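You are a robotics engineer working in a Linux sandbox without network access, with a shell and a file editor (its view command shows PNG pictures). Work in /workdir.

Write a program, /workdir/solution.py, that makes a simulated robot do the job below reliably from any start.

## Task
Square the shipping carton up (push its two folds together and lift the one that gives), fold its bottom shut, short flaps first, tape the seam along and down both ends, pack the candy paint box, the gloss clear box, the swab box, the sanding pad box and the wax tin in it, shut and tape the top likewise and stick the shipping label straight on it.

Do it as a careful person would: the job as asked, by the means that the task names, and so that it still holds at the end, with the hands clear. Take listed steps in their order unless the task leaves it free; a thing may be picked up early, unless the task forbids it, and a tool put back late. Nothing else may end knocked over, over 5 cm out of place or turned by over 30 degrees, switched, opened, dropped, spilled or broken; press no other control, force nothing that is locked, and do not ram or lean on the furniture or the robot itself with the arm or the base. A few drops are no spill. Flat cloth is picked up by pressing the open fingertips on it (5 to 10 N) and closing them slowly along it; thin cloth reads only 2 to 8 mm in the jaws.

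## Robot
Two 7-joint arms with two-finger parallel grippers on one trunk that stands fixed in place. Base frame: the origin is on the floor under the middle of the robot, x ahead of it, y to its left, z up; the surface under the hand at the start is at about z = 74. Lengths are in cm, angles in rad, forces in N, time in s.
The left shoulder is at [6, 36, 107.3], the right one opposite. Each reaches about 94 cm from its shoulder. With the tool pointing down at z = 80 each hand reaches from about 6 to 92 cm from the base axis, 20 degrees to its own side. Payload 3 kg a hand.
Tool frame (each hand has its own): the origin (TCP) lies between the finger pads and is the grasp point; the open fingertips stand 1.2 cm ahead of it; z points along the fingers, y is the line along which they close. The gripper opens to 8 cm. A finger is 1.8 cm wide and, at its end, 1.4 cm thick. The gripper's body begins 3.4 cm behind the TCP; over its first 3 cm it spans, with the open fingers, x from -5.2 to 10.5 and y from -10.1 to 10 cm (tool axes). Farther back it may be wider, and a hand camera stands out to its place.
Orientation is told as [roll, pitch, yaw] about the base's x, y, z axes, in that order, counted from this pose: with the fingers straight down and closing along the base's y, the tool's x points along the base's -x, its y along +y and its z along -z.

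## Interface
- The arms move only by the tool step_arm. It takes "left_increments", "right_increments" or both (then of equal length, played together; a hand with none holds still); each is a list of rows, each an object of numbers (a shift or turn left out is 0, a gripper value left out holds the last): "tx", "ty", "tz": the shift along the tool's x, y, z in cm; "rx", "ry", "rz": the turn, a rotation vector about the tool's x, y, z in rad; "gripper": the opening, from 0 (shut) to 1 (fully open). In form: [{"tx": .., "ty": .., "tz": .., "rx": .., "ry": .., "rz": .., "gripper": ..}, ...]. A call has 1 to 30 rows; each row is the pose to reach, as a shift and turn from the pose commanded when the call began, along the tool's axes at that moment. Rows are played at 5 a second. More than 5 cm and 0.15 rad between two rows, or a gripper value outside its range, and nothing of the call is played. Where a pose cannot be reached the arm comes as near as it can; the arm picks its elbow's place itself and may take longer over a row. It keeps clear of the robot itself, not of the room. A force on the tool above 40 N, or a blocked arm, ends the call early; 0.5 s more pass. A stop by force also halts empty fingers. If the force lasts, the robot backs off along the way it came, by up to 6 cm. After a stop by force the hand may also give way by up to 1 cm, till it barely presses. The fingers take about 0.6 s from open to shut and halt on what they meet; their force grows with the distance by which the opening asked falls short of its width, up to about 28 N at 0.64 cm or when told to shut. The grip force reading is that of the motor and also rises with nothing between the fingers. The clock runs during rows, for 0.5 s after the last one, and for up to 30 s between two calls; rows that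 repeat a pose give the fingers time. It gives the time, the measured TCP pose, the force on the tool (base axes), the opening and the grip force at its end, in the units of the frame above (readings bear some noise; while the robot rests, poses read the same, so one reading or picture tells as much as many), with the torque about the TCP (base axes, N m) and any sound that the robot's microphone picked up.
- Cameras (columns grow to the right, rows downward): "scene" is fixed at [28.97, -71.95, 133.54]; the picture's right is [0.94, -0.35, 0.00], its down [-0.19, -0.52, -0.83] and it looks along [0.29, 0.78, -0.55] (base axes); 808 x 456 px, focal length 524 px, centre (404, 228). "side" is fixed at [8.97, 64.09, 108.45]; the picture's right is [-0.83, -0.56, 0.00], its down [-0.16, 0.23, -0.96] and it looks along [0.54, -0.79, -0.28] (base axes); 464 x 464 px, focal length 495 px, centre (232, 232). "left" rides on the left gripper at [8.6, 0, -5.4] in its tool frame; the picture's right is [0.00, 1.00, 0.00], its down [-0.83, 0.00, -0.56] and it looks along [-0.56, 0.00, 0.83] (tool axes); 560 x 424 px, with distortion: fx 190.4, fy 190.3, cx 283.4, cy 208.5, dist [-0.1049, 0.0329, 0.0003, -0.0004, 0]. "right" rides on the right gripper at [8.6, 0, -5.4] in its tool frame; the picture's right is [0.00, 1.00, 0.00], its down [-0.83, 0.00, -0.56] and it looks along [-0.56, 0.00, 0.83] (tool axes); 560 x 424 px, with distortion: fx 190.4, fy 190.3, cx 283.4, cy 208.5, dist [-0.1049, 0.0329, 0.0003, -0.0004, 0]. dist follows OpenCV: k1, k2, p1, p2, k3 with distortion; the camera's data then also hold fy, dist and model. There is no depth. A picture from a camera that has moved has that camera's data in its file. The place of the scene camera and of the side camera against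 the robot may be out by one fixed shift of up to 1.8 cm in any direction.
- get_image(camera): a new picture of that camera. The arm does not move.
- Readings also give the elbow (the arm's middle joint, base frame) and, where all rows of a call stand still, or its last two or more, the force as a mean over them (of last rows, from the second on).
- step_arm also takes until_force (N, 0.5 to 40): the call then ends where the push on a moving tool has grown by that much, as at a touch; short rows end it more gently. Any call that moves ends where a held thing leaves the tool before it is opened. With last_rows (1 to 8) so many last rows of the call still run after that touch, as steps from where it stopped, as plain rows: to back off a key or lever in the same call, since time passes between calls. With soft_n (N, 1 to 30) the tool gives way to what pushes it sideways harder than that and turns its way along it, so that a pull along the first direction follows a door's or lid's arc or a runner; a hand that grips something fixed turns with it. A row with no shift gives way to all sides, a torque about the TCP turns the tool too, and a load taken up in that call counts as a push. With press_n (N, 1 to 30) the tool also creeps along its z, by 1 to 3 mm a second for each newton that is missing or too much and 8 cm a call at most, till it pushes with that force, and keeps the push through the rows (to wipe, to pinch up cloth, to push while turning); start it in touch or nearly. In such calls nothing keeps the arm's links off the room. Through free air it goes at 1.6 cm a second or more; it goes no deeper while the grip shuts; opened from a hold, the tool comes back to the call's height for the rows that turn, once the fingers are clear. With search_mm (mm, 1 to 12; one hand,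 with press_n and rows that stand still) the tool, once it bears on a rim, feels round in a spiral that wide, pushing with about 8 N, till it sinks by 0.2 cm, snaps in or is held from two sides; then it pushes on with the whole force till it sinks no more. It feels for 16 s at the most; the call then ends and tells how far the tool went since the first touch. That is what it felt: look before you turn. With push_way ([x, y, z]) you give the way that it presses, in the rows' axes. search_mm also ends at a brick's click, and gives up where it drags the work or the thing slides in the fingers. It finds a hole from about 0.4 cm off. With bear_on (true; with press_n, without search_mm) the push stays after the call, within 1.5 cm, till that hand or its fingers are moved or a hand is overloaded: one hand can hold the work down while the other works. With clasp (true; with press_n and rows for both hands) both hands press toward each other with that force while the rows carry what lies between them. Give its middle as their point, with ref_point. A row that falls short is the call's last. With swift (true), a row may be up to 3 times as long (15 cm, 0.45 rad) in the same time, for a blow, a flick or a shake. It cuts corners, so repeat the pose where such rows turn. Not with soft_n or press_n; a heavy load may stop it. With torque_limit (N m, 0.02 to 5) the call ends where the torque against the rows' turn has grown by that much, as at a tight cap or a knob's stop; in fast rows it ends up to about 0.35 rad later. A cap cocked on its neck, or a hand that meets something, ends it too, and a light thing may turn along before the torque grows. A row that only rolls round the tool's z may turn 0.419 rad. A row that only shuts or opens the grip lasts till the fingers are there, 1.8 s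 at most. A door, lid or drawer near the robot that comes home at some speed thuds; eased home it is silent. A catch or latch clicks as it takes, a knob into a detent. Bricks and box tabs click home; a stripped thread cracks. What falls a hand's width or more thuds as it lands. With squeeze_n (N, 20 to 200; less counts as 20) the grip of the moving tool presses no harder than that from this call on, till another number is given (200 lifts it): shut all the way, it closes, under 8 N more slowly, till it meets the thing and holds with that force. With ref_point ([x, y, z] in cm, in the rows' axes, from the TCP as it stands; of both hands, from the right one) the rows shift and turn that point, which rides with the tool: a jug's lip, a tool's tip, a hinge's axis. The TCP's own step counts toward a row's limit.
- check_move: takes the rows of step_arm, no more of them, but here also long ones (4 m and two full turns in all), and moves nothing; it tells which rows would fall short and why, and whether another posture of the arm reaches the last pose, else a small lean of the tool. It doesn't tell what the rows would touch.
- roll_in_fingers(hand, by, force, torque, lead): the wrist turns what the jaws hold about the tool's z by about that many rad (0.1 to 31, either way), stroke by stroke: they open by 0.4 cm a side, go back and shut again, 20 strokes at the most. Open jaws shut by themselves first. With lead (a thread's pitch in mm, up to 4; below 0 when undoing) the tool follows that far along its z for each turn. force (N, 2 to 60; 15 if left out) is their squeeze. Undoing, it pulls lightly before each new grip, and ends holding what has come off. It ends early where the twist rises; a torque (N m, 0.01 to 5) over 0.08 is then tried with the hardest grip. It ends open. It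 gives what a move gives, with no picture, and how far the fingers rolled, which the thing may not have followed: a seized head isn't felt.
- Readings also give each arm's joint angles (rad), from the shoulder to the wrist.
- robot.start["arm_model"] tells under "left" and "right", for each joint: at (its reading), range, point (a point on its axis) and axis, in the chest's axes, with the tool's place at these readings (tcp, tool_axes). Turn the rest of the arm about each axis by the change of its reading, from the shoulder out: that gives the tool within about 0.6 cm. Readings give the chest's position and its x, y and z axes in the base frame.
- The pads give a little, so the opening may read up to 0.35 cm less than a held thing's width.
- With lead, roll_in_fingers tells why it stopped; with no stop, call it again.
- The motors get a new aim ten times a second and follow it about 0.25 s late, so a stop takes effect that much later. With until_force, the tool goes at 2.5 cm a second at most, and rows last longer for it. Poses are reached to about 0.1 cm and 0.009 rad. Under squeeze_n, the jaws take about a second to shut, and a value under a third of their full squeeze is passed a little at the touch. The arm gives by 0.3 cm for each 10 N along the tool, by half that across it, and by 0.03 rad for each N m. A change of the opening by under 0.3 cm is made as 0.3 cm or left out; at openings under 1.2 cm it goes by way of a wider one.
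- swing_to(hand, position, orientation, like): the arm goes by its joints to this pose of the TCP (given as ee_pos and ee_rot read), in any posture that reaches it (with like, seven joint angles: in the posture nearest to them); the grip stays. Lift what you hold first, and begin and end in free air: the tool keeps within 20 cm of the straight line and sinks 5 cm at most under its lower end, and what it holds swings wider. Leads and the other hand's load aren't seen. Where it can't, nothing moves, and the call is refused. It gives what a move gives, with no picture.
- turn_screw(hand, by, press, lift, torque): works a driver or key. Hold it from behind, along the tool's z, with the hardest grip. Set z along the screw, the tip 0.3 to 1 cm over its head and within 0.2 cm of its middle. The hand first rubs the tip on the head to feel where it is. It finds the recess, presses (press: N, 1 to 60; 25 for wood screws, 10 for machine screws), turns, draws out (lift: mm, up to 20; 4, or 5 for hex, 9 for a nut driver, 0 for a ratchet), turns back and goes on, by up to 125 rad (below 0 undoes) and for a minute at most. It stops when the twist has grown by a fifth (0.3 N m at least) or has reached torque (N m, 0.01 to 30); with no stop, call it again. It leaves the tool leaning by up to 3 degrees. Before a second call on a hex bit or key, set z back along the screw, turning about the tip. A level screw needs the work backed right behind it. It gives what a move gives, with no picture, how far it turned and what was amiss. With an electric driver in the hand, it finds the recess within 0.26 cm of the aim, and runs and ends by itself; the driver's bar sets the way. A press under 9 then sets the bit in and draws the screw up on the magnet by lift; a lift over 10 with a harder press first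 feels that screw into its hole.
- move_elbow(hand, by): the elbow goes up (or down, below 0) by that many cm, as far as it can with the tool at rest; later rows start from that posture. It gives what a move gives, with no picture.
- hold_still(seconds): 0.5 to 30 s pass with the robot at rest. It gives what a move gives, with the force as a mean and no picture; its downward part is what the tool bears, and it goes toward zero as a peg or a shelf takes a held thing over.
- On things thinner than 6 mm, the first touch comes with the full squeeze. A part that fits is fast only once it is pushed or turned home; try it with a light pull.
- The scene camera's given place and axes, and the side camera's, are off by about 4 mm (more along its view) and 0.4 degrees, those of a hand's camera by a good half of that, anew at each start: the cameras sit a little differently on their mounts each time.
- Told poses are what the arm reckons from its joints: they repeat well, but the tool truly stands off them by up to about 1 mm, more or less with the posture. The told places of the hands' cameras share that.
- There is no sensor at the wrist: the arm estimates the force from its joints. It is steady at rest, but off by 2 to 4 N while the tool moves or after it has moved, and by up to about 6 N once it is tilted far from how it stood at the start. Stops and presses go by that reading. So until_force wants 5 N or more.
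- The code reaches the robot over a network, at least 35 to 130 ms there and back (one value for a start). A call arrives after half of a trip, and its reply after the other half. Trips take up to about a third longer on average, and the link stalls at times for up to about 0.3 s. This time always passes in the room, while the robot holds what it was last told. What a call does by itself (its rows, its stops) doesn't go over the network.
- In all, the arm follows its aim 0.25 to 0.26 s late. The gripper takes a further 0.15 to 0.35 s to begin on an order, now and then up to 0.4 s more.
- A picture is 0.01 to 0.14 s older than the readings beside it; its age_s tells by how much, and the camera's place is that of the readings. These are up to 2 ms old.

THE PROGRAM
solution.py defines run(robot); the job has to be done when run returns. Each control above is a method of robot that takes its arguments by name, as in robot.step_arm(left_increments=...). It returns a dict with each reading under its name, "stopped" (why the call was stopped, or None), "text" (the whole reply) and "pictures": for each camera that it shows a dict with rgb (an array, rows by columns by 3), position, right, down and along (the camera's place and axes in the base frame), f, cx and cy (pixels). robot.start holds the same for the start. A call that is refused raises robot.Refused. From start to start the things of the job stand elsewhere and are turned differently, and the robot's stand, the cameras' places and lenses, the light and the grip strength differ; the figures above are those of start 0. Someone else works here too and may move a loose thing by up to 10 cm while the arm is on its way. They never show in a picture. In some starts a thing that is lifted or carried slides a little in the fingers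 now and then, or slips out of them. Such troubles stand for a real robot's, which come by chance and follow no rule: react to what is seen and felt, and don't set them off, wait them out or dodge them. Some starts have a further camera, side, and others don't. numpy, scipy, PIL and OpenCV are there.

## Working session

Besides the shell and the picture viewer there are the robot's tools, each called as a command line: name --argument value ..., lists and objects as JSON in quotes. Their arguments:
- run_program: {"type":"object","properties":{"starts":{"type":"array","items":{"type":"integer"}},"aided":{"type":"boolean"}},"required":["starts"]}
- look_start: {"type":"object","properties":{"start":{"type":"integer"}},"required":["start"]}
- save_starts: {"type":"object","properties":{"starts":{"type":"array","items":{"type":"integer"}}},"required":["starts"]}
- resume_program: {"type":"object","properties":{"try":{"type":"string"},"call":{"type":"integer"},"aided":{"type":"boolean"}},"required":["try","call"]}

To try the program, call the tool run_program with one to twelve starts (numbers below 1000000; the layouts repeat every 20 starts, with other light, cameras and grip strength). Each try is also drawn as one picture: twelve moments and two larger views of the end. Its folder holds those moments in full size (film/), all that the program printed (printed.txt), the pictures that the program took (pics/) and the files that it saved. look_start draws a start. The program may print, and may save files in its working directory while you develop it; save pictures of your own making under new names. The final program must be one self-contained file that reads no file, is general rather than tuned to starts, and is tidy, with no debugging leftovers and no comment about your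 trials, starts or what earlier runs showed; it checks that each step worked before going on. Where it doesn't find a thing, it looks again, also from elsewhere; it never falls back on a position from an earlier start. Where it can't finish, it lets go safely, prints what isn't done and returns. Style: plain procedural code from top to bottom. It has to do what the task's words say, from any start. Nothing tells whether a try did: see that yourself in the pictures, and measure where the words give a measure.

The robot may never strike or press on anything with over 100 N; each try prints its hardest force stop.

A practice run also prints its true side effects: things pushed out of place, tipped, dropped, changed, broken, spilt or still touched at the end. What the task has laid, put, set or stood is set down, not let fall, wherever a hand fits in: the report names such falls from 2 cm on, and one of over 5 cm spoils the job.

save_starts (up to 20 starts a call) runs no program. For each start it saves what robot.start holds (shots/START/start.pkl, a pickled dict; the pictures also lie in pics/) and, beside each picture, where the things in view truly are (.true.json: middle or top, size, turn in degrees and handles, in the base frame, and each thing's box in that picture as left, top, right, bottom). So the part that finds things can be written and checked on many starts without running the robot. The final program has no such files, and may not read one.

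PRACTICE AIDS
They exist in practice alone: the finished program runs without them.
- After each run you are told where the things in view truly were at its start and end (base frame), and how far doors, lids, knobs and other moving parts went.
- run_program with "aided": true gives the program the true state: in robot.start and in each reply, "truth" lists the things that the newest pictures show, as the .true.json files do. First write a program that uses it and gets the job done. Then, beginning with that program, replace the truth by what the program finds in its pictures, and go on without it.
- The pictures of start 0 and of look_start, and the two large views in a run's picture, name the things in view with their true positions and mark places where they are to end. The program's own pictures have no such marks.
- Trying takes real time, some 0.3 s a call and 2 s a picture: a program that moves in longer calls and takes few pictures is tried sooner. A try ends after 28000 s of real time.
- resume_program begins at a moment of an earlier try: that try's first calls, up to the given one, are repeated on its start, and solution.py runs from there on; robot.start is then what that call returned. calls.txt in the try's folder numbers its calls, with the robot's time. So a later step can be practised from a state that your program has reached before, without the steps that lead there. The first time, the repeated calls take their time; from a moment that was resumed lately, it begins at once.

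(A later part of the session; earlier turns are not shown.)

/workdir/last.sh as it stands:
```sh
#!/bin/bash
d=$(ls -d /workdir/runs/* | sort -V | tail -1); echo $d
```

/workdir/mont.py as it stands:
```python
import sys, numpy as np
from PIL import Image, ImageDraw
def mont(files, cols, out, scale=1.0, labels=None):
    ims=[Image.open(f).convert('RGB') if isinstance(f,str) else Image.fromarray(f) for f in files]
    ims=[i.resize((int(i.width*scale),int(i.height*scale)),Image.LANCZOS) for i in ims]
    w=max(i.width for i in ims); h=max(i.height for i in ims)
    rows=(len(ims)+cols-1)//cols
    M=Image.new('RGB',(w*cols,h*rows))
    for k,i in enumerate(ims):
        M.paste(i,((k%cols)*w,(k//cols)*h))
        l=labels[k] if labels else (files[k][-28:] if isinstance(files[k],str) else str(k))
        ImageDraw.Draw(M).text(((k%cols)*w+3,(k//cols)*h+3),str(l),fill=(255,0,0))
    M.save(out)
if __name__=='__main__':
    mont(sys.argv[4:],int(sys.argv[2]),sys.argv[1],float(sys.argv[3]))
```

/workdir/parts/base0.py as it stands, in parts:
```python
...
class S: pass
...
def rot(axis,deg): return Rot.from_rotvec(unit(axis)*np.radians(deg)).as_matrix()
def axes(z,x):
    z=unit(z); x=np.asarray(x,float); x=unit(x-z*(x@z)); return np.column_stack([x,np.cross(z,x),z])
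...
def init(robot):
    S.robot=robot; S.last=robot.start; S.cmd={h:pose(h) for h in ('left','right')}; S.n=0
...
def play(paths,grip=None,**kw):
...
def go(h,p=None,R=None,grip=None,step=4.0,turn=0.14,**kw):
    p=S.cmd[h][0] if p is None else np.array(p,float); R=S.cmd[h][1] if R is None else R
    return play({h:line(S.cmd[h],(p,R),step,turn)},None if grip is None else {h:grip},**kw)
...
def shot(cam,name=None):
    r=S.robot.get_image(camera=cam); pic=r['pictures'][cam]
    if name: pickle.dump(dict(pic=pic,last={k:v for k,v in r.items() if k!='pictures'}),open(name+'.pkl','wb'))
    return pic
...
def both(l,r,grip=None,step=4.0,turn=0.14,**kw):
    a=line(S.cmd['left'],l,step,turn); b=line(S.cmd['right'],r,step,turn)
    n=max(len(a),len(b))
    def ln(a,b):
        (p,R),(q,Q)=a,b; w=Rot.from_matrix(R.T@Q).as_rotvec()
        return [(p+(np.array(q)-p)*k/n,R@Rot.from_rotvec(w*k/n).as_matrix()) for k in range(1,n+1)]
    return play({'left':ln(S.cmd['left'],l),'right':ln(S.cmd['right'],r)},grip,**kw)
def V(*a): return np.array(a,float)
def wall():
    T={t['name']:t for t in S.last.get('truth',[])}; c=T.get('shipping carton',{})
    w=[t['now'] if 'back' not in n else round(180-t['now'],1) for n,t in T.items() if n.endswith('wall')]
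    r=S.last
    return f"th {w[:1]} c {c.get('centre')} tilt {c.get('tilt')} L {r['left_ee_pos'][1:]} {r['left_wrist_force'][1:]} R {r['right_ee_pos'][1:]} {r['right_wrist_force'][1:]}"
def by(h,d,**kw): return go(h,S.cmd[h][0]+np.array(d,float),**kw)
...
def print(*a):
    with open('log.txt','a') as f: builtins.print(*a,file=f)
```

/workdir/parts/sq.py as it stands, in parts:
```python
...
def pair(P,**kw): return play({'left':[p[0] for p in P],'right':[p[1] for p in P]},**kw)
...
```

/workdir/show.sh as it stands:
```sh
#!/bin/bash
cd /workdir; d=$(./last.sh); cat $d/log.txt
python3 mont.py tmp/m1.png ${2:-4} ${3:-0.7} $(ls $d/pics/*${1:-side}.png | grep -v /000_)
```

```bash
cd /workdir; ./show.sh side 4
```

```text
27.9 th [2.0] c [48.1, -6.5, 74.2] tilt 0 L [6.41, 75.43] [26.9, 5.6] R [-36.36, 75.41] [-28.9, 0.6] [48.1     5.4125 75.4   ] [ 48.1    -35.4125  75.4   ]
10 th [10.5] c [48.1, -6.5, 74.2] tilt 0 L [6.43, 75.43] [19.7, 3.1] R [-36.13, 77.81] [-20.7, 1.6]
50 th [50.2] c [48.1, -14.0, 74.4] tilt 1 L [-0.8, 75.59] [3.3, -1.8] R [-38.19, 87.81] [-3.2, -0.7]
100 th [100.6] c [48.1, -13.9, 76.7] tilt 12 L [-0.57, 79.45] [-0.1, -1.1] R [-27.28, 92.07] [-3.6, 0.0]
back th [49.8] c [48.1, -14.1, 74.2] tilt 0 L [-0.81, 75.56] [0.5, 1.5] R [-38.25, 87.74] [-1.3, 0.9]
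free th [49.2] c [48.1, -13.9, 74.2] tilt 0 L [0.18, 80.56] [-0.8, -1.2] R [-38.22, 87.73] [-1.4, 0.4]
regrip th [48.2] c [48.1, -13.8, 74.2] tilt 0 L [-4.73, 80.57] [2.3, 2.7] R [-38.24, 87.73] [-3.2, 0.7]
90 th [90.9] c [48.1, -14.3, 74.2] tilt 0 L [-0.2, 81.82] [0.9, -0.4] R [-27.19, 91.08] [-5.9, 1.2]
slid th [87.7] c [48.2, -14.2, 74.8] tilt 3 L [-0.18, 81.84] [1.0, 0.9] R [-27.89, 88.75] [-1.7, 1.6]
up th [30.8] c [48.1, -8.8, 74.2] tilt 0 L [0.22, 95.11] [-1.0, -0.8] R [-28.24, 94.89] [0.7, 0.0]
turned th [30.8] c [48.1, -8.8, 74.2] tilt 0 L [0.21, 95.02] [0.2, 0.8] R [-28.25, 94.96] [0.1, 0.8]
low th [12.2] c [48.1, -8.7, 74.5] tilt 1 L [0.25, 88.34] [0.1, 1.7] R [-28.23, 88.31] [1.0, 3.1]
 | t 42.0 carton [48.1, -8.7, 74.5] yaw -90.0 tilt 1 {'back wall': 167.8, 'right wall': 12.2, 'left wall': 12.2, 'back B': 0.0, 'right B': -0.0, 'back T': 0.0, 'left B': 0.0, 'left T': 0.0}
115 th [10.7] c [48.1, -8.6, 74.2] tilt 0 L [-1.36, 88.33] [1.2, 0.5] R [-26.61, 88.32] [0.3, 1.3]
   105 th [8.4] c [48.1, -8.6, 74.2] tilt 0 L [-0.9, 87.63] [-0.4, 0.2] R [-27.12, 87.61] [0.9, 0.9]
   95 th [8.4] c [48.1, -8.6, 74.2] tilt 0 L [-0.11, 87.63] [-2.0, 0.0] R [-27.87, 87.63] [2.3, 1.3]
   85 th [8.4] c [48.1, -8.6, 74.2] tilt 0 L [0.54, 87.64] [-2.2, -0.2] R [-28.6, 87.67] [1.4, 0.6]
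   75 th [8.4] c [48.1, -8.6, 74.2] tilt 0 L [1.22, 87.66] [-1.5, 0.2] R [-29.25, 87.7] [1.8, 1.6]
   65 th [8.4] c [48.1, -8.6, 74.2] tilt 0 L [1.81, 87.66] [-2.2, 0.0] R [-29.86, 87.67] [1.9, 2.0]
   55 th [8.4] c [48.1, -8.6, 74.2] tilt 0 L [2.38, 87.66] [-0.7, 0.0] R [-30.35, 87.67] [0.5, 1.2]
   45 th [8.4] c [48.1, -8.6, 74.2] tilt 0 L [2.77, 87.65] [-1.3, 0.2] R [-30.81, 87.63] [2.2, 0.8]
130 th [8.4] c [48.1, -8.6, 74.2] tilt 0 L [-2.1, 88.35] [0.7, 1.2] R [-25.99, 88.35] [0.1, 1.0]
   120 th [8.4] c [48.1, -8.6, 74.2] tilt 0 L [-1.62, 87.67] [-0.6, 0.3] R [-26.39, 87.66] [2.3, 1.5]
   110 th [8.4] c [48.1, -8.6, 74.2] tilt 0 L [-1.15, 87.67] [-1.7, 0.1] R [-26.83, 87.65] [2.5, 1.1]
   100 th [8.4] c [48.1, -8.6, 74.2] tilt 0 L [-0.47, 87.69] [-1.6, -0.6] R [-27.49, 87.65] [1.9, 1.4]
   90 th [8.4] c [48.1, -8.6, 74.2] tilt 0 L [0.24, 87.67] [-0.4, 0.1] R [-28.23, 87.65] [0.0, -0.1]
   80 th [8.4] c [48.1, -8.6, 74.2] tilt 0 L [0.94, 87.69] [-0.7, 0.5] R [-28.95, 87.68] [2.1, 0.3]
   70 th [8.4] c [48.1, -8.6, 74.2] tilt 0 L [1.57, 87.66] [1.0, 0.2] R [-29.57, 87.69] [1.6, 1.0]
   60 th [8.4] c [48.1, -8.6, 74.2] tilt 0 L [2.13, 87.67] [-2.2, -0.1] R [-30.13, 87.61] [1.5, 0.2]
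145 th [8.4] c [48.1, -8.6, 74.2] tilt 0 L [-2.65, 88.36] [2.2, 0.3] R [-25.37, 88.32] [-0.8, 1.2]
   135 th [8.3] c [48.1, -8.6, 74.2] tilt 0 L [-2.25, 87.69] [-0.8, -0.2] R [-25.76, 87.65] [2.3, 0.8]
   125 th [8.3] c [48.1, -8.6, 74.2] tilt 0 L [-1.83, 87.68] [-1.6, 0.2] R [-26.21, 87.65] [2.0, 0.8]
   115 th [8.3] c [48.1, -8.6, 74.2] tilt 0 L [-1.37, 87.67] [-1.2, 0.4] R [-26.62, 87.67] [2.5, 1.4]
   105 th [8.3] c [48.1, -8.6, 74.2] tilt 0 L [-0.87, 87.68] [-2.4, 0.2] R [-27.13, 87.7] [2.8, 0.8]
   95 th [8.3] c [48.1, -8.6, 74.2] tilt 0 L [-0.16, 87.69] [-1.0, 0.3] R [-27.92, 87.67] [2.1, 0.8]
   85 th [8.3] c [48.1, -8.6, 74.2] tilt 0 L [0.58, 87.64] [-1.5, -0.2] R [-28.63, 87.66] [1.3, 0.2]
   75 th [8.3] c [48.1, -8.6, 74.2] tilt 0 L [1.3, 87.64] [-0.7, 0.4] R [-29.27, 87.64] [2.9, 0.3]
```

View /workdir/tmp/m1.png

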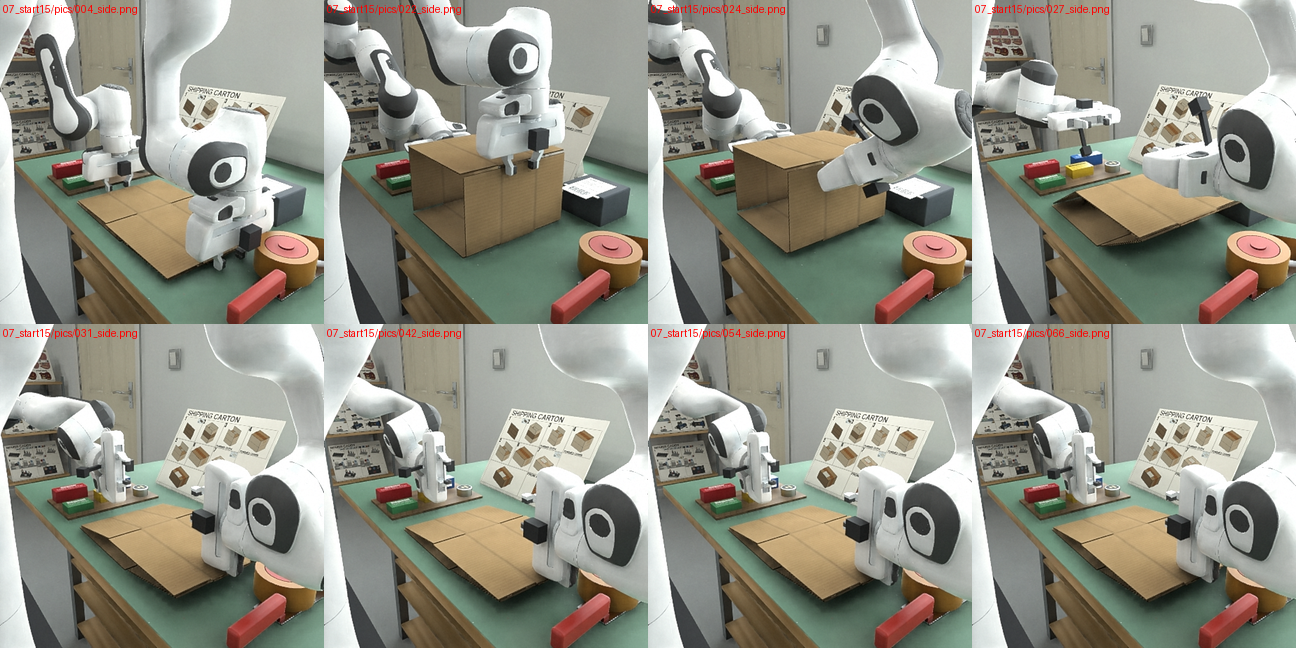

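```bash
cd /workdir; sed -n 10,20p runs/007_start15/calls.txt | tr '\n' ';'; cat > parts/t1.py <<'E'
def run(robot):
    init(robot); shot('side')
    RR=axes(-Z,Y); S.cmd['right']=(S.cmd['right'][0],RR)
    print(wall())
    by('right',[0,0,-5],step=.5,until_force=6); print('palm',wall())
    p0=S.cmd['right'][0].copy(); l0=S.cmd['left'][0].copy()
    ztip=p0[2]-1.2; depth=91.7-ztip; print('depth',depth)
    def pr(th):
        t=np.radians(th); top=17*np.sin(t); h=top+.35-depth
        return p0+V(0,-h/np.tan(t)-.35/np.sin(t)+.35,top-17),RR
    play({'left':[(l0+V(0,8*k,3*k),S.cmd['left'][1]) for k in np.linspace(0,1,9)[1:]],'right':[pr(th) for th in np.linspace(90,100,9)[1:]]}); print(wall())
    go('left',l0+V(0,22,18),axes(-Z,Y)); print(wall())
    th0=100
    for top in (120,135,150):
        play({'right':[pr(th) for th in np.linspace(th0,top,12)[1:]]}); print(top,wall()); shot('side')
        for th in np.arange(top-10,top-55,-10):
            play({'right':[(pr(th+5)[0]+Z*.2,RR),(pr(th)[0]+Z*.3,RR)]}); print('  ',th,wall())
        th0=th
    for k in range(6):
        by('right',[0,-2,.2],step=.5); print(wall())
    shot('side')
E
cat parts/base0.py parts/sq.py parts/t1.py > solution.py
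```

```text
10 18.5 s step_arm;11 21.9 s step_arm;12 22.7 s step_arm;13 23.8 s step_arm;14 25.0 s step_arm;15 26.2 s step_arm;16 29.8 s step_arm;17 29.9 s get_image;18 32.9 s step_arm;19 32.9 s get_image;20 36.5 s step_arm;
```

resume_program --try "007_start15" --call 16 --aided true

```text
start 15: the program ran to its end; ended at 69 s after 32 calls; force stops 0; side effects: pk board was pushed out of place; picture: runs/008_start15/film.png
truly, at the start (base frame, cm): shipping carton middle [48.1, -6.5, 74.2], turned -90.0 degrees; candy paint box middle [40.6, 25.0, 76.7], turned 0.0 degrees; shipping carton inside top [43.6, -6.5, 82.8], turned -90.0 degrees; gloss clear box middle [56.6, 25.0, 76.7], turned 0.0 degrees; swab box middle [39.1, 15.0, 75.9], turned 0.0 degrees; sanding pad box middle [50.4, 15.0, 76.3], turned 0.0 degrees; wax tin middle [60.8, 15.0, 76.1], turned -90.0 degrees; shipping label middle [69.0, -28.0, 81.5], turned -90.0 degrees; shipping carton back top flap middle [57.5, -23.5, 75.2], turned to 0.0 degrees (shut 90.0, open 0.0); shipping carton right top flap middle [57.1, -27.0, 74.5], turned to -0.0 degrees (shut 90.0, open 0.0); shipping carton back wall middle [48.1, -23.5, 75.2], turned to 178.0 degrees (shut 90.0, open 0.0); shipping carton right wall middle [48.1, -27.0, 74.5], turned to 2.0 degrees (shut 90.0, open 0.0); label feeder middle [71.6, -28.0, 77.7], turned -90.0 degrees; shipping carton back bottom flap middle [38.7, -23.5, 75.2], turned to 0.0 degrees (shut 90.0, open 0.0); red tape gun middle [50.6, -46.0, 76.9], turned 5.0 degrees; shipping carton right bottom flap middle [39.1, -27.0, 74.5], turned to -0.0 degrees (shut 90.0, open 0.0)
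truly, at the end (base frame, cm): shipping carton middle [48.2, 3.7, 74.2], turned -90.0 degrees; candy paint box middle [40.7, 30.2, 76.7], turned 0.0 degrees; shipping carton inside top [43.7, 3.7, 82.8], turned -90.0 degrees; gloss clear box middle [56.7, 30.2, 76.7], turned 0.0 degrees; swab box middle [39.2, 20.2, 75.9], turned 0.0 degrees; sanding pad box middle [50.4, 23.2, 76.3], turned -1.0 degrees; wax tin middle [60.9, 20.1, 76.1], turned -90.0 degrees; shipping label middle [69.0, -28.0, 81.5], turned -90.0 degrees; red tape gun middle [50.6, -46.0, 76.9], turned 5.0 degrees; shipping carton right wall middle [48.1, -16.7, 76.0], turned to 12.6 degrees (shut 90.0, open 0.0); goods board middle [49.7, 24.7, 74.4], turned -90.0 degrees; shipping carton right top flap middle [57.1, -16.7, 76.0], turned to -0.0 degrees (shut 90.0, open 0.0); shipping carton right bottom flap middle [39.1, -16.6, 76.0], turned to -0.0 degrees (shut 90.0, open 0.0); shipping carton back wall middle [48.1, -12.9, 78.3], turned to 167.4 degrees (shut 90.0, open 0.0); shipping carton left wall middle [48.2, 7.4, 76.4], turned to 12.6 degrees (shut 90.0, open 0.0); label feeder middle [71.6, -28.0, 77.7], turned -90.0 degrees
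truly, parts that move: shipping carton back top flap turns from 90 (shut) to 0 (open) degrees: 0 at the start, 0 to 0 on the way, 0 at the end; shipping carton right top flap turns from 90 (shut) to 0 (open) degrees: -0 at the start, -0 to -0 on the way, -0 at the end; shipping carton back wall turns from 90 (shut) to 0 (open) degrees: 178 at the start, 79.4 to 178 on the way, 167.4 at the end; shipping carton right wall turns from 90 (shut) to 0 (open) degrees: 2 at the start, 2 to 100.6 on the way, 12.6 at the end; shipping carton back bottom flap turns from 90 (shut) to 0 (open) degrees: 0 at the start, 0 to 0 on the way, 0 at the end; shipping carton right bottom flap turns from 90 (shut) to 0 (open) degrees: -0 at the start, -0 to -0 on the way, -0 at the end; shipping carton left wall turns from 90 (shut) to 0 (open) degrees: 2 at the start, 2 to 100.6 on the way, 12.6 at the end; shipping carton left bottom flap turns from 90 (shut) to 0 (open) degrees: 0 at the start, 0 to 0 on the way, 0 at the end
```

```bash
cd /workdir; ./show.sh side 5 0.6
```

```text
th [90.9] c [48.1, -14.3, 74.2] tilt 0 L [-0.18, 81.79] [0.9, -0.4] R [-27.21, 91.09] [-5.9, 1.2]
STOP stopped in row 8 (right hand): the force on the tool changed by as much as was asked; the commanded pose now lies on the row's line, as far along as the tool got
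palm th [91.5] c [48.1, -14.2, 74.2] tilt 0 L [-0.12, 81.83] [-0.6, -0.1] R [-27.22, 88.25] [-2.8, 2.3]
depth 4.650000000000006
th [58.3] c [48.1, -2.8, 74.2] tilt 0 L [7.88, 84.83] [-1.5, 0.1] R [-24.98, 87.97] [-4.0, 0.6]
th [54.7] c [48.1, -2.0, 74.2] tilt 0 L [21.85, 99.8] [-1.4, -0.7] R [-24.99, 87.97] [-1.8, 0.4]
120 th [47.2] c [48.2, 3.4, 74.2] tilt 0 L [21.84, 99.84] [-1.4, 0.1] R [-21.27, 86.05] [-5.8, 4.9]
   110 th [31.3] c [48.2, 3.5, 74.2] tilt 0 L [21.84, 99.83] [-1.3, -0.2] R [-22.97, 87.47] [-1.5, 0.6]
   100 th [31.2] c [48.2, 3.5, 74.2] tilt 0 L [21.85, 99.83] [-1.3, -0.2] R [-24.97, 88.24] [-1.2, 0.2]
   90 th [31.2] c [48.2, 3.5, 74.2] tilt 0 L [21.84, 99.83] [-1.3, -0.1] R [-27.2, 88.56] [-0.6, 0.6]
   80 th [31.2] c [48.2, 3.5, 74.2] tilt 0 L [21.84, 99.84] [-1.0, 0.2] R [-29.39, 88.31] [-1.8, 0.9]
   70 th [31.2] c [48.2, 3.5, 74.2] tilt 0 L [21.85, 99.83] [-0.9, 0.2] R [-31.44, 87.51] [-1.1, 0.5]
135 th [25.3] c [48.2, 3.6, 74.2] tilt 0 L [21.84, 99.83] [-0.8, 0.3] R [-19.58, 83.27] [-2.4, 2.3]
   125 th [25.3] c [48.2, 3.6, 74.2] tilt 0 L [21.84, 99.82] [-0.8, 0.1] R [-20.52, 85.45] [-2.6, 0.8]
   115 th [25.3] c [48.2, 3.6, 74.2] tilt 0 L [21.84, 99.83] [-0.9, 0.3] R [-22.04, 86.89] [-1.5, -1.0]
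   105 th [25.3] c [48.2, 3.6, 74.2] tilt 0 L [21.84, 99.83] [-1.2, 0.0] R [-23.93, 87.97] [-1.0, -0.7]
   95 th [25.3] c [48.2, 3.6, 74.2] tilt 0 L [21.84, 99.82] [-0.6, -0.2] R [-26.05, 88.43] [-1.1, -0.3]
   85 th [25.3] c [48.2, 3.6, 74.2] tilt 0 L [21.85, 99.83] [-0.4, -0.4] R [-28.24, 88.43] [-1.0, -0.4]
150 th [12.7] c [48.2, 3.7, 74.2] tilt 0 L [21.87, 99.84] [-0.2, 0.3] R [-20.25, 79.73] [-0.9, 1.4]
   140 th [12.6] c [48.2, 3.7, 74.2] tilt 0 L [21.86, 99.83] [-1.3, 0.5] R [-19.46, 82.43] [-2.0, -1.0]
   130 th [12.6] c [48.2, 3.7, 74.2] tilt 0 L [21.87, 99.82] [-0.6, 0.1] R [-19.95, 84.47] [-1.9, -0.3]
   120 th [12.6] c [48.2, 3.7, 74.2] tilt 0 L [21.87, 99.82] [-1.0, 0.1] R [-21.25, 86.21] [0.1, -0.6]
   110 th [12.6] c [48.2, 3.7, 74.2] tilt 0 L [21.87, 99.83] [-1.0, 0.2] R [-22.96, 87.54] [-1.2, -0.1]
   100 th [12.6] c [48.2, 3.7, 74.2] tilt 0 L [21.88, 99.83] [-1.2, 0.0] R [-24.98, 88.29] [-0.9, 1.9]
th [12.6] c [48.2, 3.7, 74.2] tilt 0 L [21.86, 99.83] [-1.0, -0.2] R [-26.97, 88.5] [-1.9, 0.3]
th [12.6] c [48.2, 3.7, 74.2] tilt 0 L [21.86, 99.83] [-1.2, -0.4] R [-29.03, 88.66] [-0.4, 0.8]
th [12.6] c [48.2, 3.7, 74.2] tilt 0 L [21.86, 99.83] [-1.0, -0.4] R [-31.0, 88.84] [-1.0, 1.3]
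th [12.6] c [48.2, 3.7, 74.2] tilt 0 L [21.86, 99.83] [-1.0, -0.4] R [-33.03, 89.06] [-1.0, 0.3]
th [12.6] c [48.2, 3.7, 74.2] tilt 0 L [21.86, 99.84] [-1.1, -0.4] R [-35.02, 89.33] [-0.7, -0.4]
th [12.6] c [48.2, 3.7, 74.2] tilt 0 L [21.86, 99.83] [-1.0, 0.0] R [-36.98, 89.49] [-1.9, -0.4]
```

View /workdir/tmp/m1.png

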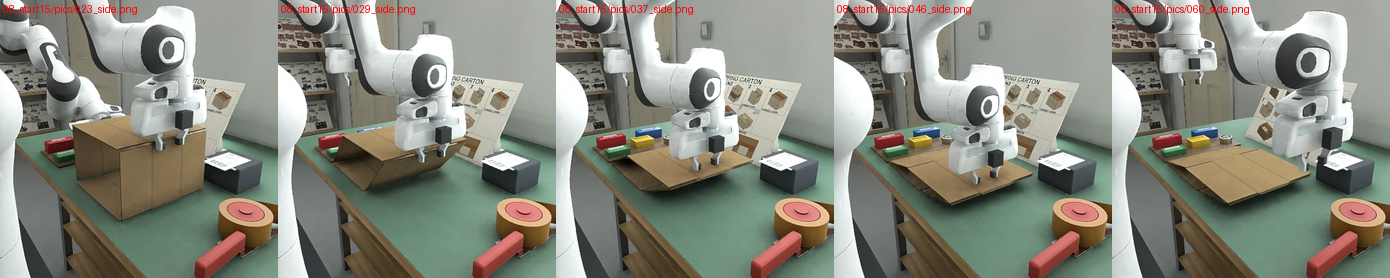

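```bash
cd /workdir; cat > parts/t1.py <<'E'
def run(robot):
    init(robot); shot('side')
    RR=axes(-Z,Y); S.cmd['right']=(S.cmd['right'][0],RR)
    go('right',V(48.1,-27.1,87.6),step=.5); print('palm',wall())
    p0=S.cmd['right'][0].copy(); l0=S.cmd['left'][0].copy()
    depth=4.65
    def pr(th):
        t=np.radians(th); top=17*np.sin(t); h=top+.35-depth
        return p0+V(0,-h/np.tan(t)-.35/np.sin(t)+.35,top-17+np.interp(th,[90,120,140],[0,0,.3])),RR
    play({'left':[(l0+V(0,2*k,0),S.cmd['left'][1]) for k in np.linspace(0,1,5)[1:]],'right':[pr(th) for th in np.linspace(90,94,5)[1:]]}); print(wall())
    if float(wall().split(']')[0][4:])<85: return
    go('left',l0+V(0,18,22),axes(-Z,Y)); print(wall())
    th0=94
    for top in (125,145):
        play({'right':[pr(th) for th in np.linspace(th0,top,16)[1:]]}); print(top,wall()); shot('side')
        for th in np.arange(top-10,94,-10):
            play({'right':[(pr(th+5)[0],RR),(pr(th)[0],RR)]}); print('  ',th,wall())
        th0=th
    by('right',[0,0,1.5],step=.2); print(wall())
    for k in range(5):
        by('right',[0,-2,0],step=.5); print(wall())
    shot('side')
E
cat parts/base0.py parts/sq.py parts/t1.py > solution.py
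```

```text
(no output)
```

resume_program --try "007_start15" --call 16 --aided true

```text
start 15: the program ran to its end; ended at 60 s after 23 calls; force stops 0; side effects: pk board was pushed out of place; picture: runs/009_start15/film.png
truly, at the start (base frame, cm): shipping carton middle [48.1, -6.5, 74.2], turned -90.0 degrees; candy paint box middle [40.6, 25.0, 76.7], turned 0.0 degrees; shipping carton inside top [43.6, -6.5, 82.8], turned -90.0 degrees; gloss clear box middle [56.6, 25.0, 76.7], turned 0.0 degrees; swab box middle [39.1, 15.0, 75.9], turned 0.0 degrees; sanding pad box middle [50.4, 15.0, 76.3], turned 0.0 degrees; wax tin middle [60.8, 15.0, 76.1], turned -90.0 degrees; shipping label middle [69.0, -28.0, 81.5], turned -90.0 degrees; shipping carton back top flap middle [57.5, -23.5, 75.2], turned to 0.0 degrees (shut 90.0, open 0.0); shipping carton right top flap middle [57.1, -27.0, 74.5], turned to -0.0 degrees (shut 90.0, open 0.0); shipping carton back wall middle [48.1, -23.5, 75.2], turned to 178.0 degrees (shut 90.0, open 0.0); shipping carton right wall middle [48.1, -27.0, 74.5], turned to 2.0 degrees (shut 90.0, open 0.0); label feeder middle [71.6, -28.0, 77.7], turned -90.0 degrees; shipping carton back bottom flap middle [38.7, -23.5, 75.2], turned to 0.0 degrees (shut 90.0, open 0.0); red tape gun middle [50.6, -46.0, 76.9], turned 5.0 degrees; shipping carton right bottom flap middle [39.1, -27.0, 74.5], turned to -0.0 degrees (shut 90.0, open 0.0)
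truly, at the end (base frame, cm): shipping carton middle [48.2, 3.5, 74.2], turned -90.0 degrees; candy paint box middle [40.7, 30.0, 76.7], turned 0.0 degrees; shipping carton inside top [43.7, 3.5, 82.8], turned -90.0 degrees; gloss clear box middle [56.8, 30.0, 76.7], turned 0.0 degrees; swab box middle [39.2, 20.1, 75.9], turned 0.0 degrees; sanding pad box middle [50.4, 23.1, 76.3], turned -1.0 degrees; wax tin middle [60.9, 20.0, 76.1], turned -90.0 degrees; shipping label middle [69.0, -28.0, 81.5], turned -90.0 degrees; red tape gun middle [50.6, -46.0, 76.9], turned 5.0 degrees; shipping carton right wall middle [48.1, -16.7, 76.5], turned to 16.0 degrees (shut 90.0, open 0.0); shipping carton right top flap middle [57.1, -16.7, 76.5], turned to -0.0 degrees (shut 90.0, open 0.0); shipping carton right bottom flap middle [39.1, -16.7, 76.5], turned to -0.0 degrees (shut 90.0, open 0.0); shipping carton back wall middle [48.1, -12.8, 79.2], turned to 164.0 degrees (shut 90.0, open 0.0); shipping carton back top flap middle [57.5, -12.8, 79.2], turned to 0.0 degrees (shut 90.0, open 0.0); shipping carton back bottom flap middle [38.8, -12.8, 79.2], turned to 0.0 degrees (shut 90.0, open 0.0); label feeder middle [71.6, -28.0, 77.7], turned -90.0 degrees
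truly, parts that move: shipping carton back top flap turns from 90 (shut) to 0 (open) degrees: 0 at the start, 0 to 0 on the way, 0 at the end; shipping carton right top flap turns from 90 (shut) to 0 (open) degrees: -0 at the start, -0 to -0 on the way, -0 at the end; shipping carton back wall turns from 90 (shut) to 0 (open) degrees: 178 at the start, 84.4 to 178 on the way, 164 at the end; shipping carton right wall turns from 90 (shut) to 0 (open) degrees: 2 at the start, 2 to 95.6 on the way, 16 at the end; shipping carton back bottom flap turns from 90 (shut) to 0 (open) degrees: 0 at the start, 0 to 0 on the way, 0 at the end; shipping carton right bottom flap turns from 90 (shut) to 0 (open) degrees: -0 at the start, -0 to -0 on the way, -0 at the end; shipping carton left wall turns from 90 (shut) to 0 (open) degrees: 90.9 at the start, 44.9 to 95.6 on the way, 44.9 at the end; shipping carton left bottom flap turns from 90 (shut) to 0 (open) degrees: 0 at the start, 0 to 0 on the way, 0 at the end
```

```bash
cd /workdir; ./show.sh side 5 0.6
```

```text
palm th [92.7] c [48.1, -14.3, 74.2] tilt 0 L [-0.08, 81.82] [2.6, 0.1] R [-27.05, 88.16] [-3.8, 16.3]
th [95.6] c [48.1, -14.1, 74.2] tilt 0 L [1.79, 81.78] [-0.9, -0.3] R [-26.14, 87.83] [-3.7, 6.5]
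th [95.5] c [48.2, -14.0, 74.2] tilt 0 L [17.88, 103.73] [-0.8, -0.9] R [-26.14, 87.83] [-2.9, 6.9]
125 th [52.3] c [48.2, 3.3, 74.2] tilt 0 L [17.83, 103.76] [-0.9, -0.4] R [-20.47, 84.73] [-5.7, 5.2]
   115 th [44.9] c [48.2, 3.3, 74.2] tilt 0 L [17.83, 103.75] [-1.0, -0.4] R [-21.89, 86.04] [-1.7, 0.9]
   105 th [35.2] c [48.2, 3.3, 74.2] tilt 0 L [17.84, 103.75] [-1.0, -0.3] R [-23.82, 87.05] [-1.2, -0.1]
   95 th [35.2] c [48.2, 3.3, 74.2] tilt 0 L [17.84, 103.76] [-0.8, 0.0] R [-25.95, 87.6] [-0.7, 1.1]
145 th [16.0] c [48.2, 3.5, 74.2] tilt 0 L [17.84, 103.76] [-1.1, 0.1] R [-19.53, 80.7] [-1.7, 1.2]
   135 th [16.0] c [48.2, 3.5, 74.2] tilt 0 L [17.84, 103.75] [-1.4, 0.2] R [-19.45, 82.86] [-1.9, -0.9]
   125 th [16.0] c [48.2, 3.5, 74.2] tilt 0 L [17.83, 103.75] [-1.8, 0.2] R [-20.36, 84.63] [-2.3, 0.2]
   115 th [16.0] c [48.2, 3.5, 74.2] tilt 0 L [17.84, 103.75] [-1.4, -0.1] R [-21.92, 86.04] [-1.2, -0.4]
   105 th [16.0] c [48.2, 3.5, 74.2] tilt 0 L [17.84, 103.75] [-1.3, 0.1] R [-23.86, 87.09] [-0.7, 0.5]
   95 th [16.0] c [48.2, 3.5, 74.2] tilt 0 L [17.84, 103.75] [-0.8, 0.0] R [-25.97, 87.57] [-0.9, -0.3]
th [16.0] c [48.2, 3.5, 74.2] tilt 0 L [17.83, 103.75] [-0.8, -0.1] R [-25.94, 89.07] [-2.2, -0.1]
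th [16.0] c [48.2, 3.5, 74.2] tilt 0 L [17.84, 103.76] [-0.8, 0.1] R [-27.92, 89.08] [-0.8, 0.0]
th [16.0] c [48.2, 3.5, 74.2] tilt 0 L [17.84, 103.75] [-0.8, 0.1] R [-29.99, 89.11] [-1.1, -1.0]
th [16.0] c [48.2, 3.5, 74.2] tilt 0 L [17.84, 103.75] [-0.7, 0.0] R [-31.97, 89.07] [0.3, 0.2]
th [16.0] c [48.2, 3.5, 74.2] tilt 0 L [17.84, 103.75] [-0.8, 0.0] R [-33.97, 89.06] [-1.1, 0.3]
th [16.0] c [48.2, 3.5, 74.2] tilt 0 L [17.83, 103.75] [-0.9, 0.1] R [-35.94, 89.05] [-0.5, 0.5]
```

```bash
cd /workdir; cat > parts/t1.py <<'E'
def run(robot):
    init(robot); shot('side')
    RR=axes(-Z,Y); S.cmd['right']=(S.cmd['right'][0],RR)
    go('right',V(48.1,-27.1,87.4),step=.5); print('palm',wall())
    l0=S.cmd['left'][0].copy()
    go('left',l0+V(0,18,22),axes(-Z,Y)); print(wall())
    def th(): return float(wall().split(']')[0][4:])
    def to(t1):
        t0=th(); a,b=np.radians([t0,t1]); F=S.last['right_wrist_force'][2]
        dz=17*(np.sin(b)-np.sin(a))+(F-14)*.03
        yy=lambda t: -(17*np.sin(t)-4.3)/np.tan(t)
        by('right',[0,yy(b)-yy(a),dz],step=.25); print('  ',t1,wall())
    for i in range(22):
        if th()>148 or th()<80: break
        to(th()+3)
    shot('side')
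    for i in range(14):
        by('right',[0,-.6,.6],step=.2); print(wall())
    for k in range(5):
        by('right',[0,-2,0],step=.5); print(wall())
    shot('side')
E
cat parts/base0.py parts/sq.py parts/t1.py > solution.py
```

```text
(no output)
```

resume_program --try "007_start15" --call 16 --aided true

```text
start 15: the program ran to its end; ended at 66 s after 26 calls; force stops 0; side effects: none; picture: runs/010_start15/film.png
truly, at the start (base frame, cm): shipping carton middle [48.1, -6.5, 74.2], turned -90.0 degrees; candy paint box middle [40.6, 25.0, 76.7], turned 0.0 degrees; shipping carton inside top [43.6, -6.5, 82.8], turned -90.0 degrees; gloss clear box middle [56.6, 25.0, 76.7], turned 0.0 degrees; swab box middle [39.1, 15.0, 75.9], turned 0.0 degrees; sanding pad box middle [50.4, 15.0, 76.3], turned 0.0 degrees; wax tin middle [60.8, 15.0, 76.1], turned -90.0 degrees; shipping label middle [69.0, -28.0, 81.5], turned -90.0 degrees; shipping carton back top flap middle [57.5, -23.5, 75.2], turned to 0.0 degrees (shut 90.0, open 0.0); shipping carton right top flap middle [57.1, -27.0, 74.5], turned to -0.0 degrees (shut 90.0, open 0.0); shipping carton back wall middle [48.1, -23.5, 75.2], turned to 178.0 degrees (shut 90.0, open 0.0); shipping carton right wall middle [48.1, -27.0, 74.5], turned to 2.0 degrees (shut 90.0, open 0.0); label feeder middle [71.6, -28.0, 77.7], turned -90.0 degrees; shipping carton back bottom flap middle [38.7, -23.5, 75.2], turned to 0.0 degrees (shut 90.0, open 0.0); red tape gun middle [50.6, -46.0, 76.9], turned 5.0 degrees; shipping carton right bottom flap middle [39.1, -27.0, 74.5], turned to -0.0 degrees (shut 90.0, open 0.0)
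truly, at the end (base frame, cm): shipping carton middle [48.1, -4.7, 74.2], turned -90.0 degrees; candy paint box middle [40.6, 25.0, 76.7], turned 0.0 degrees; shipping carton inside top [43.7, -4.7, 82.8], turned -90.0 degrees; gloss clear box middle [56.6, 25.0, 76.7], turned 0.0 degrees; swab box middle [39.1, 15.0, 75.9], turned 0.0 degrees; sanding pad box middle [50.3, 18.0, 76.3], turned -1.0 degrees; wax tin middle [60.8, 15.0, 76.1], turned -90.0 degrees; shipping label middle [69.0, -28.0, 81.5], turned -90.0 degrees; red tape gun middle [50.6, -46.0, 76.9], turned 5.0 degrees; shipping carton right wall middle [48.1, -23.9, 79.0], turned to 34.0 degrees (shut 90.0, open 0.0); shipping carton right bottom flap middle [39.2, -23.9, 79.0], turned to -0.0 degrees (shut 90.0, open 0.0); shipping carton right top flap middle [57.1, -23.9, 79.0], turned to -0.0 degrees (shut 90.0, open 0.0); shipping carton back wall middle [48.1, -18.8, 84.1], turned to 146.0 degrees (shut 90.0, open 0.0); shipping carton back bottom flap middle [38.8, -18.8, 84.1], turned to 0.0 degrees (shut 90.0, open 0.0); shipping carton back top flap middle [57.5, -18.8, 84.1], turned to 0.0 degrees (shut 90.0, open 0.0); goods board middle [49.6, 19.5, 74.4], turned -90.0 degrees
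truly, parts that move: shipping carton back top flap turns from 90 (shut) to 0 (open) degrees: 0 at the start, 0 to 0 on the way, 0 at the end; shipping carton right top flap turns from 90 (shut) to 0 (open) degrees: -0 at the start, -0 to -0 on the way, -0 at the end; shipping carton back wall turns from 90 (shut) to 0 (open) degrees: 178 at the start, 84.3 to 178 on the way, 146 at the end; shipping carton right wall turns from 90 (shut) to 0 (open) degrees: 2 at the start, 2 to 95.7 on the way, 34 at the end; shipping carton back bottom flap turns from 90 (shut) to 0 (open) degrees: 0 at the start, 0 to 0 on the way, 0 at the end; shipping carton right bottom flap turns from 90 (shut) to 0 (open) degrees: -0 at the start, -0 to -0 on the way, -0 at the end; shipping carton left wall turns from 90 (shut) to 0 (open) degrees: 90.9 at the start, 90.9 to 93 on the way, 93 at the end; shipping carton left bottom flap turns from 90 (shut) to 0 (open) degrees: 0 at the start, 0 to 0 on the way, 0 at the end
```

```bash
cd /workdir; ./show.sh side 5 0.6
```

```text
palm th [93.0] c [48.2, -14.4, 74.2] tilt 0 L [-0.08, 81.82] [3.6, -0.2] R [-27.01, 88.14] [-3.0, 19.7]
th [93.3] c [48.2, -14.3, 74.2] tilt 0 L [17.83, 103.76] [-0.6, -0.5] R [-27.0, 87.86] [-2.5, 11.9]
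   96.3 th [95.7] c [48.2, -14.3, 74.2] tilt 0 L [17.86, 103.77] [-0.4, -0.7] R [-26.3, 87.81] [-2.3, 13.2]
   98.7 th [78.7] c [48.1, -8.3, 74.2] tilt 0 L [17.85, 103.77] [-0.7, -0.6] R [-25.79, 87.13] [-1.9, 0.2]
th [61.2] c [48.1, -4.9, 74.2] tilt 0 L [17.84, 103.76] [-0.6, -0.5] R [-26.31, 87.75] [-1.9, 1.9]
th [58.4] c [48.2, -4.8, 74.2] tilt 0 L [17.84, 103.76] [-0.7, -0.1] R [-26.93, 88.34] [-3.1, 0.4]
th [55.5] c [48.1, -4.8, 74.2] tilt 0 L [17.84, 103.77] [-0.7, -0.2] R [-27.59, 88.99] [-1.6, -0.5]
th [34.0] c [48.1, -4.7, 74.2] tilt 0 L [17.85, 103.77] [-0.5, -0.1] R [-28.12, 89.56] [-2.1, -0.9]
th [34.0] c [48.1, -4.7, 74.2] tilt 0 L [17.84, 103.76] [-0.2, -0.2] R [-28.76, 90.17] [-1.1, 1.0]
th [34.0] c [48.1, -4.7, 74.2] tilt 0 L [17.84, 103.76] [-0.2, -0.2] R [-29.29, 90.72] [-1.1, 0.1]
th [34.0] c [48.1, -4.7, 74.2] tilt 0 L [17.84, 103.77] [-0.2, -0.1] R [-29.96, 91.41] [-1.6, -0.3]
th [34.0] c [48.1, -4.7, 74.2] tilt 0 L [17.84, 103.77] [-0.2, -0.2] R [-30.52, 91.93] [-2.1, -0.8]
th [34.0] c [48.1, -4.7, 74.2] tilt 0 L [17.84, 103.77] [-1.4, -1.0] R [-31.14, 92.53] [-2.3, -0.2]
th [34.0] c [48.1, -4.7, 74.2] tilt 0 L [17.85, 103.76] [-1.4, -1.0] R [-31.76, 93.15] [-1.2, -1.2]
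th [34.0] c [48.1, -4.7, 74.2] tilt 0 L [17.84, 103.76] [-1.0, -0.7] R [-32.35, 93.74] [-2.2, -0.2]
th [34.0] c [48.1, -4.7, 74.2] tilt 0 L [17.84, 103.76] [-0.9, -0.5] R [-32.94, 94.32] [-0.8, -1.2]
th [34.0] c [48.1, -4.7, 74.2] tilt 0 L [17.84, 103.76] [-0.5, 0.3] R [-33.53, 94.99] [-1.7, -0.9]
th [34.0] c [48.1, -4.7, 74.2] tilt 0 L [17.84, 103.77] [-0.5, 0.7] R [-34.19, 95.53] [-2.1, -0.5]
th [34.0] c [48.1, -4.7, 74.2] tilt 0 L [17.84, 103.76] [-0.6, 0.7] R [-36.12, 95.58] [0.7, 0.1]
th [34.0] c [48.1, -4.7, 74.2] tilt 0 L [17.85, 103.76] [-0.6, 0.7] R [-38.17, 95.58] [-2.2, 0.1]
th [34.0] c [48.1, -4.7, 74.2] tilt 0 L [17.85, 103.76] [-0.6, 0.7] R [-40.15, 95.57] [-0.1, 0.0]
th [34.0] c [48.1, -4.7, 74.2] tilt 0 L [17.84, 103.76] [-0.8, 0.3] R [-42.15, 95.6] [-1.5, 0.2]
th [34.0] c [48.1, -4.7, 74.2] tilt 0 L [17.85, 103.76] [-0.6, 0.2] R [-44.12, 95.6] [-0.9, 1.6]
```

```bash
cd /workdir; cat > parts/t1.py <<'E'
def run(robot):
    init(robot); shot('side')
    RR=axes(-Z,Y); S.cmd['right']=(S.cmd['right'][0],RR)
    go('right',V(48.1,-27.1,90.0),step=.5)
    RL=S.cmd['left'][1]
    l0=S.cmd['left'][0].copy(); r0=S.cmd['right'][0].copy()
    def P(th):
        t=np.radians(th-90); tilt=np.interp(th,[100,130],[0,35]); R=rot(X,tilt)@RR
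        tip=r0+RR@V(.9,0,1.2)
        return (l0+V(0,-24*(1-np.cos(t))-.15,24*np.sin(t)),RL),(tip-R@V(.9,0,1.2),R)
    th0=90
    for th in list(range(95,146,5))+list(range(135,49,-10)):
        pair([P(a) for a in np.linspace(th0,th,5)[1:]]); th0=th; print(th,wall())
        if th in (120,145): shot('side')
        if th<95 and th0>0 and S.last['time_s']>0 and th==85: break
    for k in range(6):
        both((S.cmd['left'][0]+V(0,1,0),RL),(S.cmd['right'][0]+V(0,-1,0),S.cmd['right'][1]),step=.3); print(wall())
    shot('side')
E
cat parts/base0.py parts/sq.py parts/t1.py > solution.py
```

```text
(no output)
```

resume_program --try "007_start15" --call 16 --aided true

```text
start 15: the program ran to its end; ended at 63 s after 28 calls; force stops 0; side effects: none; picture: runs/011_start15/film.png
truly, at the start (base frame, cm): shipping carton middle [48.1, -6.5, 74.2], turned -90.0 degrees; candy paint box middle [40.6, 25.0, 76.7], turned 0.0 degrees; shipping carton inside top [43.6, -6.5, 82.8], turned -90.0 degrees; gloss clear box middle [56.6, 25.0, 76.7], turned 0.0 degrees; swab box middle [39.1, 15.0, 75.9], turned 0.0 degrees; sanding pad box middle [50.4, 15.0, 76.3], turned 0.0 degrees; wax tin middle [60.8, 15.0, 76.1], turned -90.0 degrees; shipping label middle [69.0, -28.0, 81.5], turned -90.0 degrees; shipping carton back top flap middle [57.5, -23.5, 75.2], turned to 0.0 degrees (shut 90.0, open 0.0); shipping carton right top flap middle [57.1, -27.0, 74.5], turned to -0.0 degrees (shut 90.0, open 0.0); shipping carton back wall middle [48.1, -23.5, 75.2], turned to 178.0 degrees (shut 90.0, open 0.0); shipping carton right wall middle [48.1, -27.0, 74.5], turned to 2.0 degrees (shut 90.0, open 0.0); label feeder middle [71.6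, -28.0, 77.7], turned -90.0 degrees; shipping carton back bottom flap middle [38.7, -23.5, 75.2], turned to 0.0 degrees (shut 90.0, open 0.0); red tape gun middle [50.6, -46.0, 76.9], turned 5.0 degrees; shipping carton right bottom flap middle [39.1, -27.0, 74.5], turned to -0.0 degrees (shut 90.0, open 0.0)
truly, at the end (base frame, cm): shipping carton middle [48.2, -18.7, 74.2], turned -90.0 degrees; candy paint box middle [40.6, 25.0, 76.7], turned 0.0 degrees; gloss clear box middle [56.6, 25.0, 76.7], turned 0.0 degrees; swab box middle [39.1, 15.0, 75.9], turned 0.0 degrees; sanding pad box middle [50.6, 20.1, 76.3], turned -8.0 degrees; wax tin middle [60.8, 15.0, 76.1], turned -90.0 degrees; shipping label middle [69.0, -28.0, 81.5], turned -90.0 degrees; shipping carton right wall middle [48.2, -30.8, 82.9], turned to 90.2 degrees (shut 90.0, open 0.0); shipping carton right top flap middle [57.1, -30.8, 82.9], turned to -0.0 degrees (shut 90.0, open 0.0); shipping carton right bottom flap middle [39.2, -30.8, 82.9], turned to -0.0 degrees (shut 90.0, open 0.0); shipping carton left wall middle [48.2, -6.4, 82.9], turned to 90.2 degrees (shut 90.0, open 0.0); shipping carton back wall middle [48.2, -18.6, 91.5], turned to 89.8 degrees (shut 90.0, open 0.0); goods board middle [49.6, 19.5, 74.4], turned -90.0 degrees; shipping carton left bottom flap middle [39.2, -6.4, 82.9], turned to 0.0 degrees (shut 90.0, open 0.0); shipping carton left top flap middle [57.2, -6.5, 82.9], turned to 0.0 degrees (shut 90.0, open 0.0); shipping carton back top flap middle [57.6, -18.6, 91.5], turned to 0.0 degrees (shut 90.0, open 0.0)
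truly, parts that move: shipping carton back top flap turns from 90 (shut) to 0 (open) degrees: 0 at the start, 0 to 0 on the way, 0 at the end; shipping carton right top flap turns from 90 (shut) to 0 (open) degrees: -0 at the start, -0 to -0 on the way, -0 at the end; shipping carton back wall turns from 90 (shut) to 0 (open) degrees: 178 at the start, 45 to 178 on the way, 89.8 at the end; shipping carton right wall turns from 90 (shut) to 0 (open) degrees: 2 at the start, 2 to 135 on the way, 90.2 at the end; shipping carton back bottom flap turns from 90 (shut) to 0 (open) degrees: 0 at the start, 0 to 0 on the way, 0 at the end; shipping carton right bottom flap turns from 90 (shut) to 0 (open) degrees: -0 at the start, -0 to -0 on the way, -0 at the end; shipping carton left wall turns from 90 (shut) to 0 (open) degrees: 90.9 at the start, 90.2 to 135 on the way, 90.2 at the end; shipping carton left bottom flap turns from 90 (shut) to 0 (open) degrees: 0 at the start, 0 to 0 on the way, 0 at the end
```

```bash
cd /workdir; ./show.sh side 5 0.6
```

```text
95 th [91.5] c [48.2, -14.7, 74.5] tilt 2 L [-0.27, 83.84] [3.5, -1.1] R [-27.16, 90.07] [-6.2, 2.6]
100 th [95.7] c [48.2, -15.5, 74.2] tilt 0 L [-0.44, 85.88] [7.5, -1.9] R [-27.28, 90.09] [-9.2, 3.0]
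105 th [107.0] c [48.2, -16.0, 76.1] tilt 9 L [-1.0, 87.96] [5.5, -0.8] R [-27.3, 89.95] [-5.9, 0.9]
110 th [113.7] c [48.2, -16.3, 77.4] tilt 16 L [-1.63, 89.98] [2.3, -0.9] R [-27.37, 89.83] [-5.0, 1.8]
115 th [120.1] c [48.2, -16.8, 78.6] tilt 22 L [-2.49, 91.91] [3.5, -1.0] R [-27.42, 89.73] [-5.1, 0.1]
120 th [125.6] c [48.2, -17.2, 79.7] tilt 27 L [-3.53, 93.81] [2.6, -1.2] R [-27.53, 89.59] [-4.4, -0.2]
125 th [130.7] c [48.2, -17.8, 80.6] tilt 33 L [-4.65, 95.6] [3.0, -0.9] R [-27.64, 89.5] [-2.8, 0.3]
130 th [135.0] c [48.2, -17.9, 81.7] tilt 39 L [-5.94, 97.19] [1.5, -0.2] R [-27.6, 89.28] [-3.2, 0.2]
135 th [135.0] c [48.2, -17.0, 82.9] tilt 47 L [-7.34, 98.75] [1.4, -0.7] R [-27.64, 89.3] [-2.4, -0.1]
140 th [135.0] c [48.2, -16.1, 84.1] tilt 56 L [-8.93, 100.18] [2.4, 0.6] R [-27.65, 89.28] [-2.9, -0.5]
145 th [135.0] c [48.2, -15.3, 84.9] tilt 65 L [-10.45, 101.48] [3.3, 0.5] R [-27.69, 89.29] [-3.5, -0.2]
135 th [127.9] c [48.2, -14.0, 84.2] tilt 58 L [-7.36, 98.8] [-0.8, 1.9] R [-27.65, 89.28] [-3.0, -0.6]
125 th [121.9] c [48.2, -13.0, 83.5] tilt 52 L [-4.7, 95.59] [0.7, 1.3] R [-27.6, 89.39] [-3.5, -0.8]
115 th [126.3] c [48.2, -19.3, 77.9] tilt 18 L [-2.59, 91.94] [1.5, 1.4] R [-27.49, 89.77] [-3.4, 0.0]
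105 th [114.0] c [48.2, -18.7, 75.4] tilt 6 L [-1.14, 87.96] [2.5, 1.2] R [-27.26, 89.96] [-4.9, 0.8]
95 th [108.2] c [48.2, -18.7, 74.2] tilt 0 L [-0.44, 83.87] [-0.1, 2.8] R [-27.13, 90.09] [-2.8, 0.1]
85 th [108.2] c [48.2, -18.7, 74.2] tilt 0 L [-0.44, 79.69] [-0.6, 0.9] R [-27.13, 90.1] [-2.5, 0.0]
th [104.5] c [48.2, -18.7, 74.2] tilt 0 L [0.53, 79.7] [-1.3, 0.6] R [-28.15, 90.07] [-0.7, 0.4]
th [101.1] c [48.2, -18.7, 74.2] tilt 0 L [1.59, 79.72] [-2.8, 0.5] R [-29.05, 90.1] [0.4, 0.6]
th [97.3] c [48.2, -18.7, 74.2] tilt 0 L [2.5, 79.72] [-1.7, 0.6] R [-30.05, 90.08] [-2.9, -0.8]
th [93.3] c [48.2, -18.7, 74.2] tilt 0 L [3.53, 79.7] [-1.8, 1.0] R [-31.05, 90.04] [0.4, 0.2]
th [90.3] c [48.2, -18.7, 74.2] tilt 0 L [4.53, 79.72] [-1.7, 0.5] R [-32.09, 90.03] [-2.5, 0.1]
th [90.2] c [48.2, -18.7, 74.2] tilt 0 L [5.55, 79.71] [-0.5, -0.2] R [-33.09, 90.02] [-0.3, 0.4]
```

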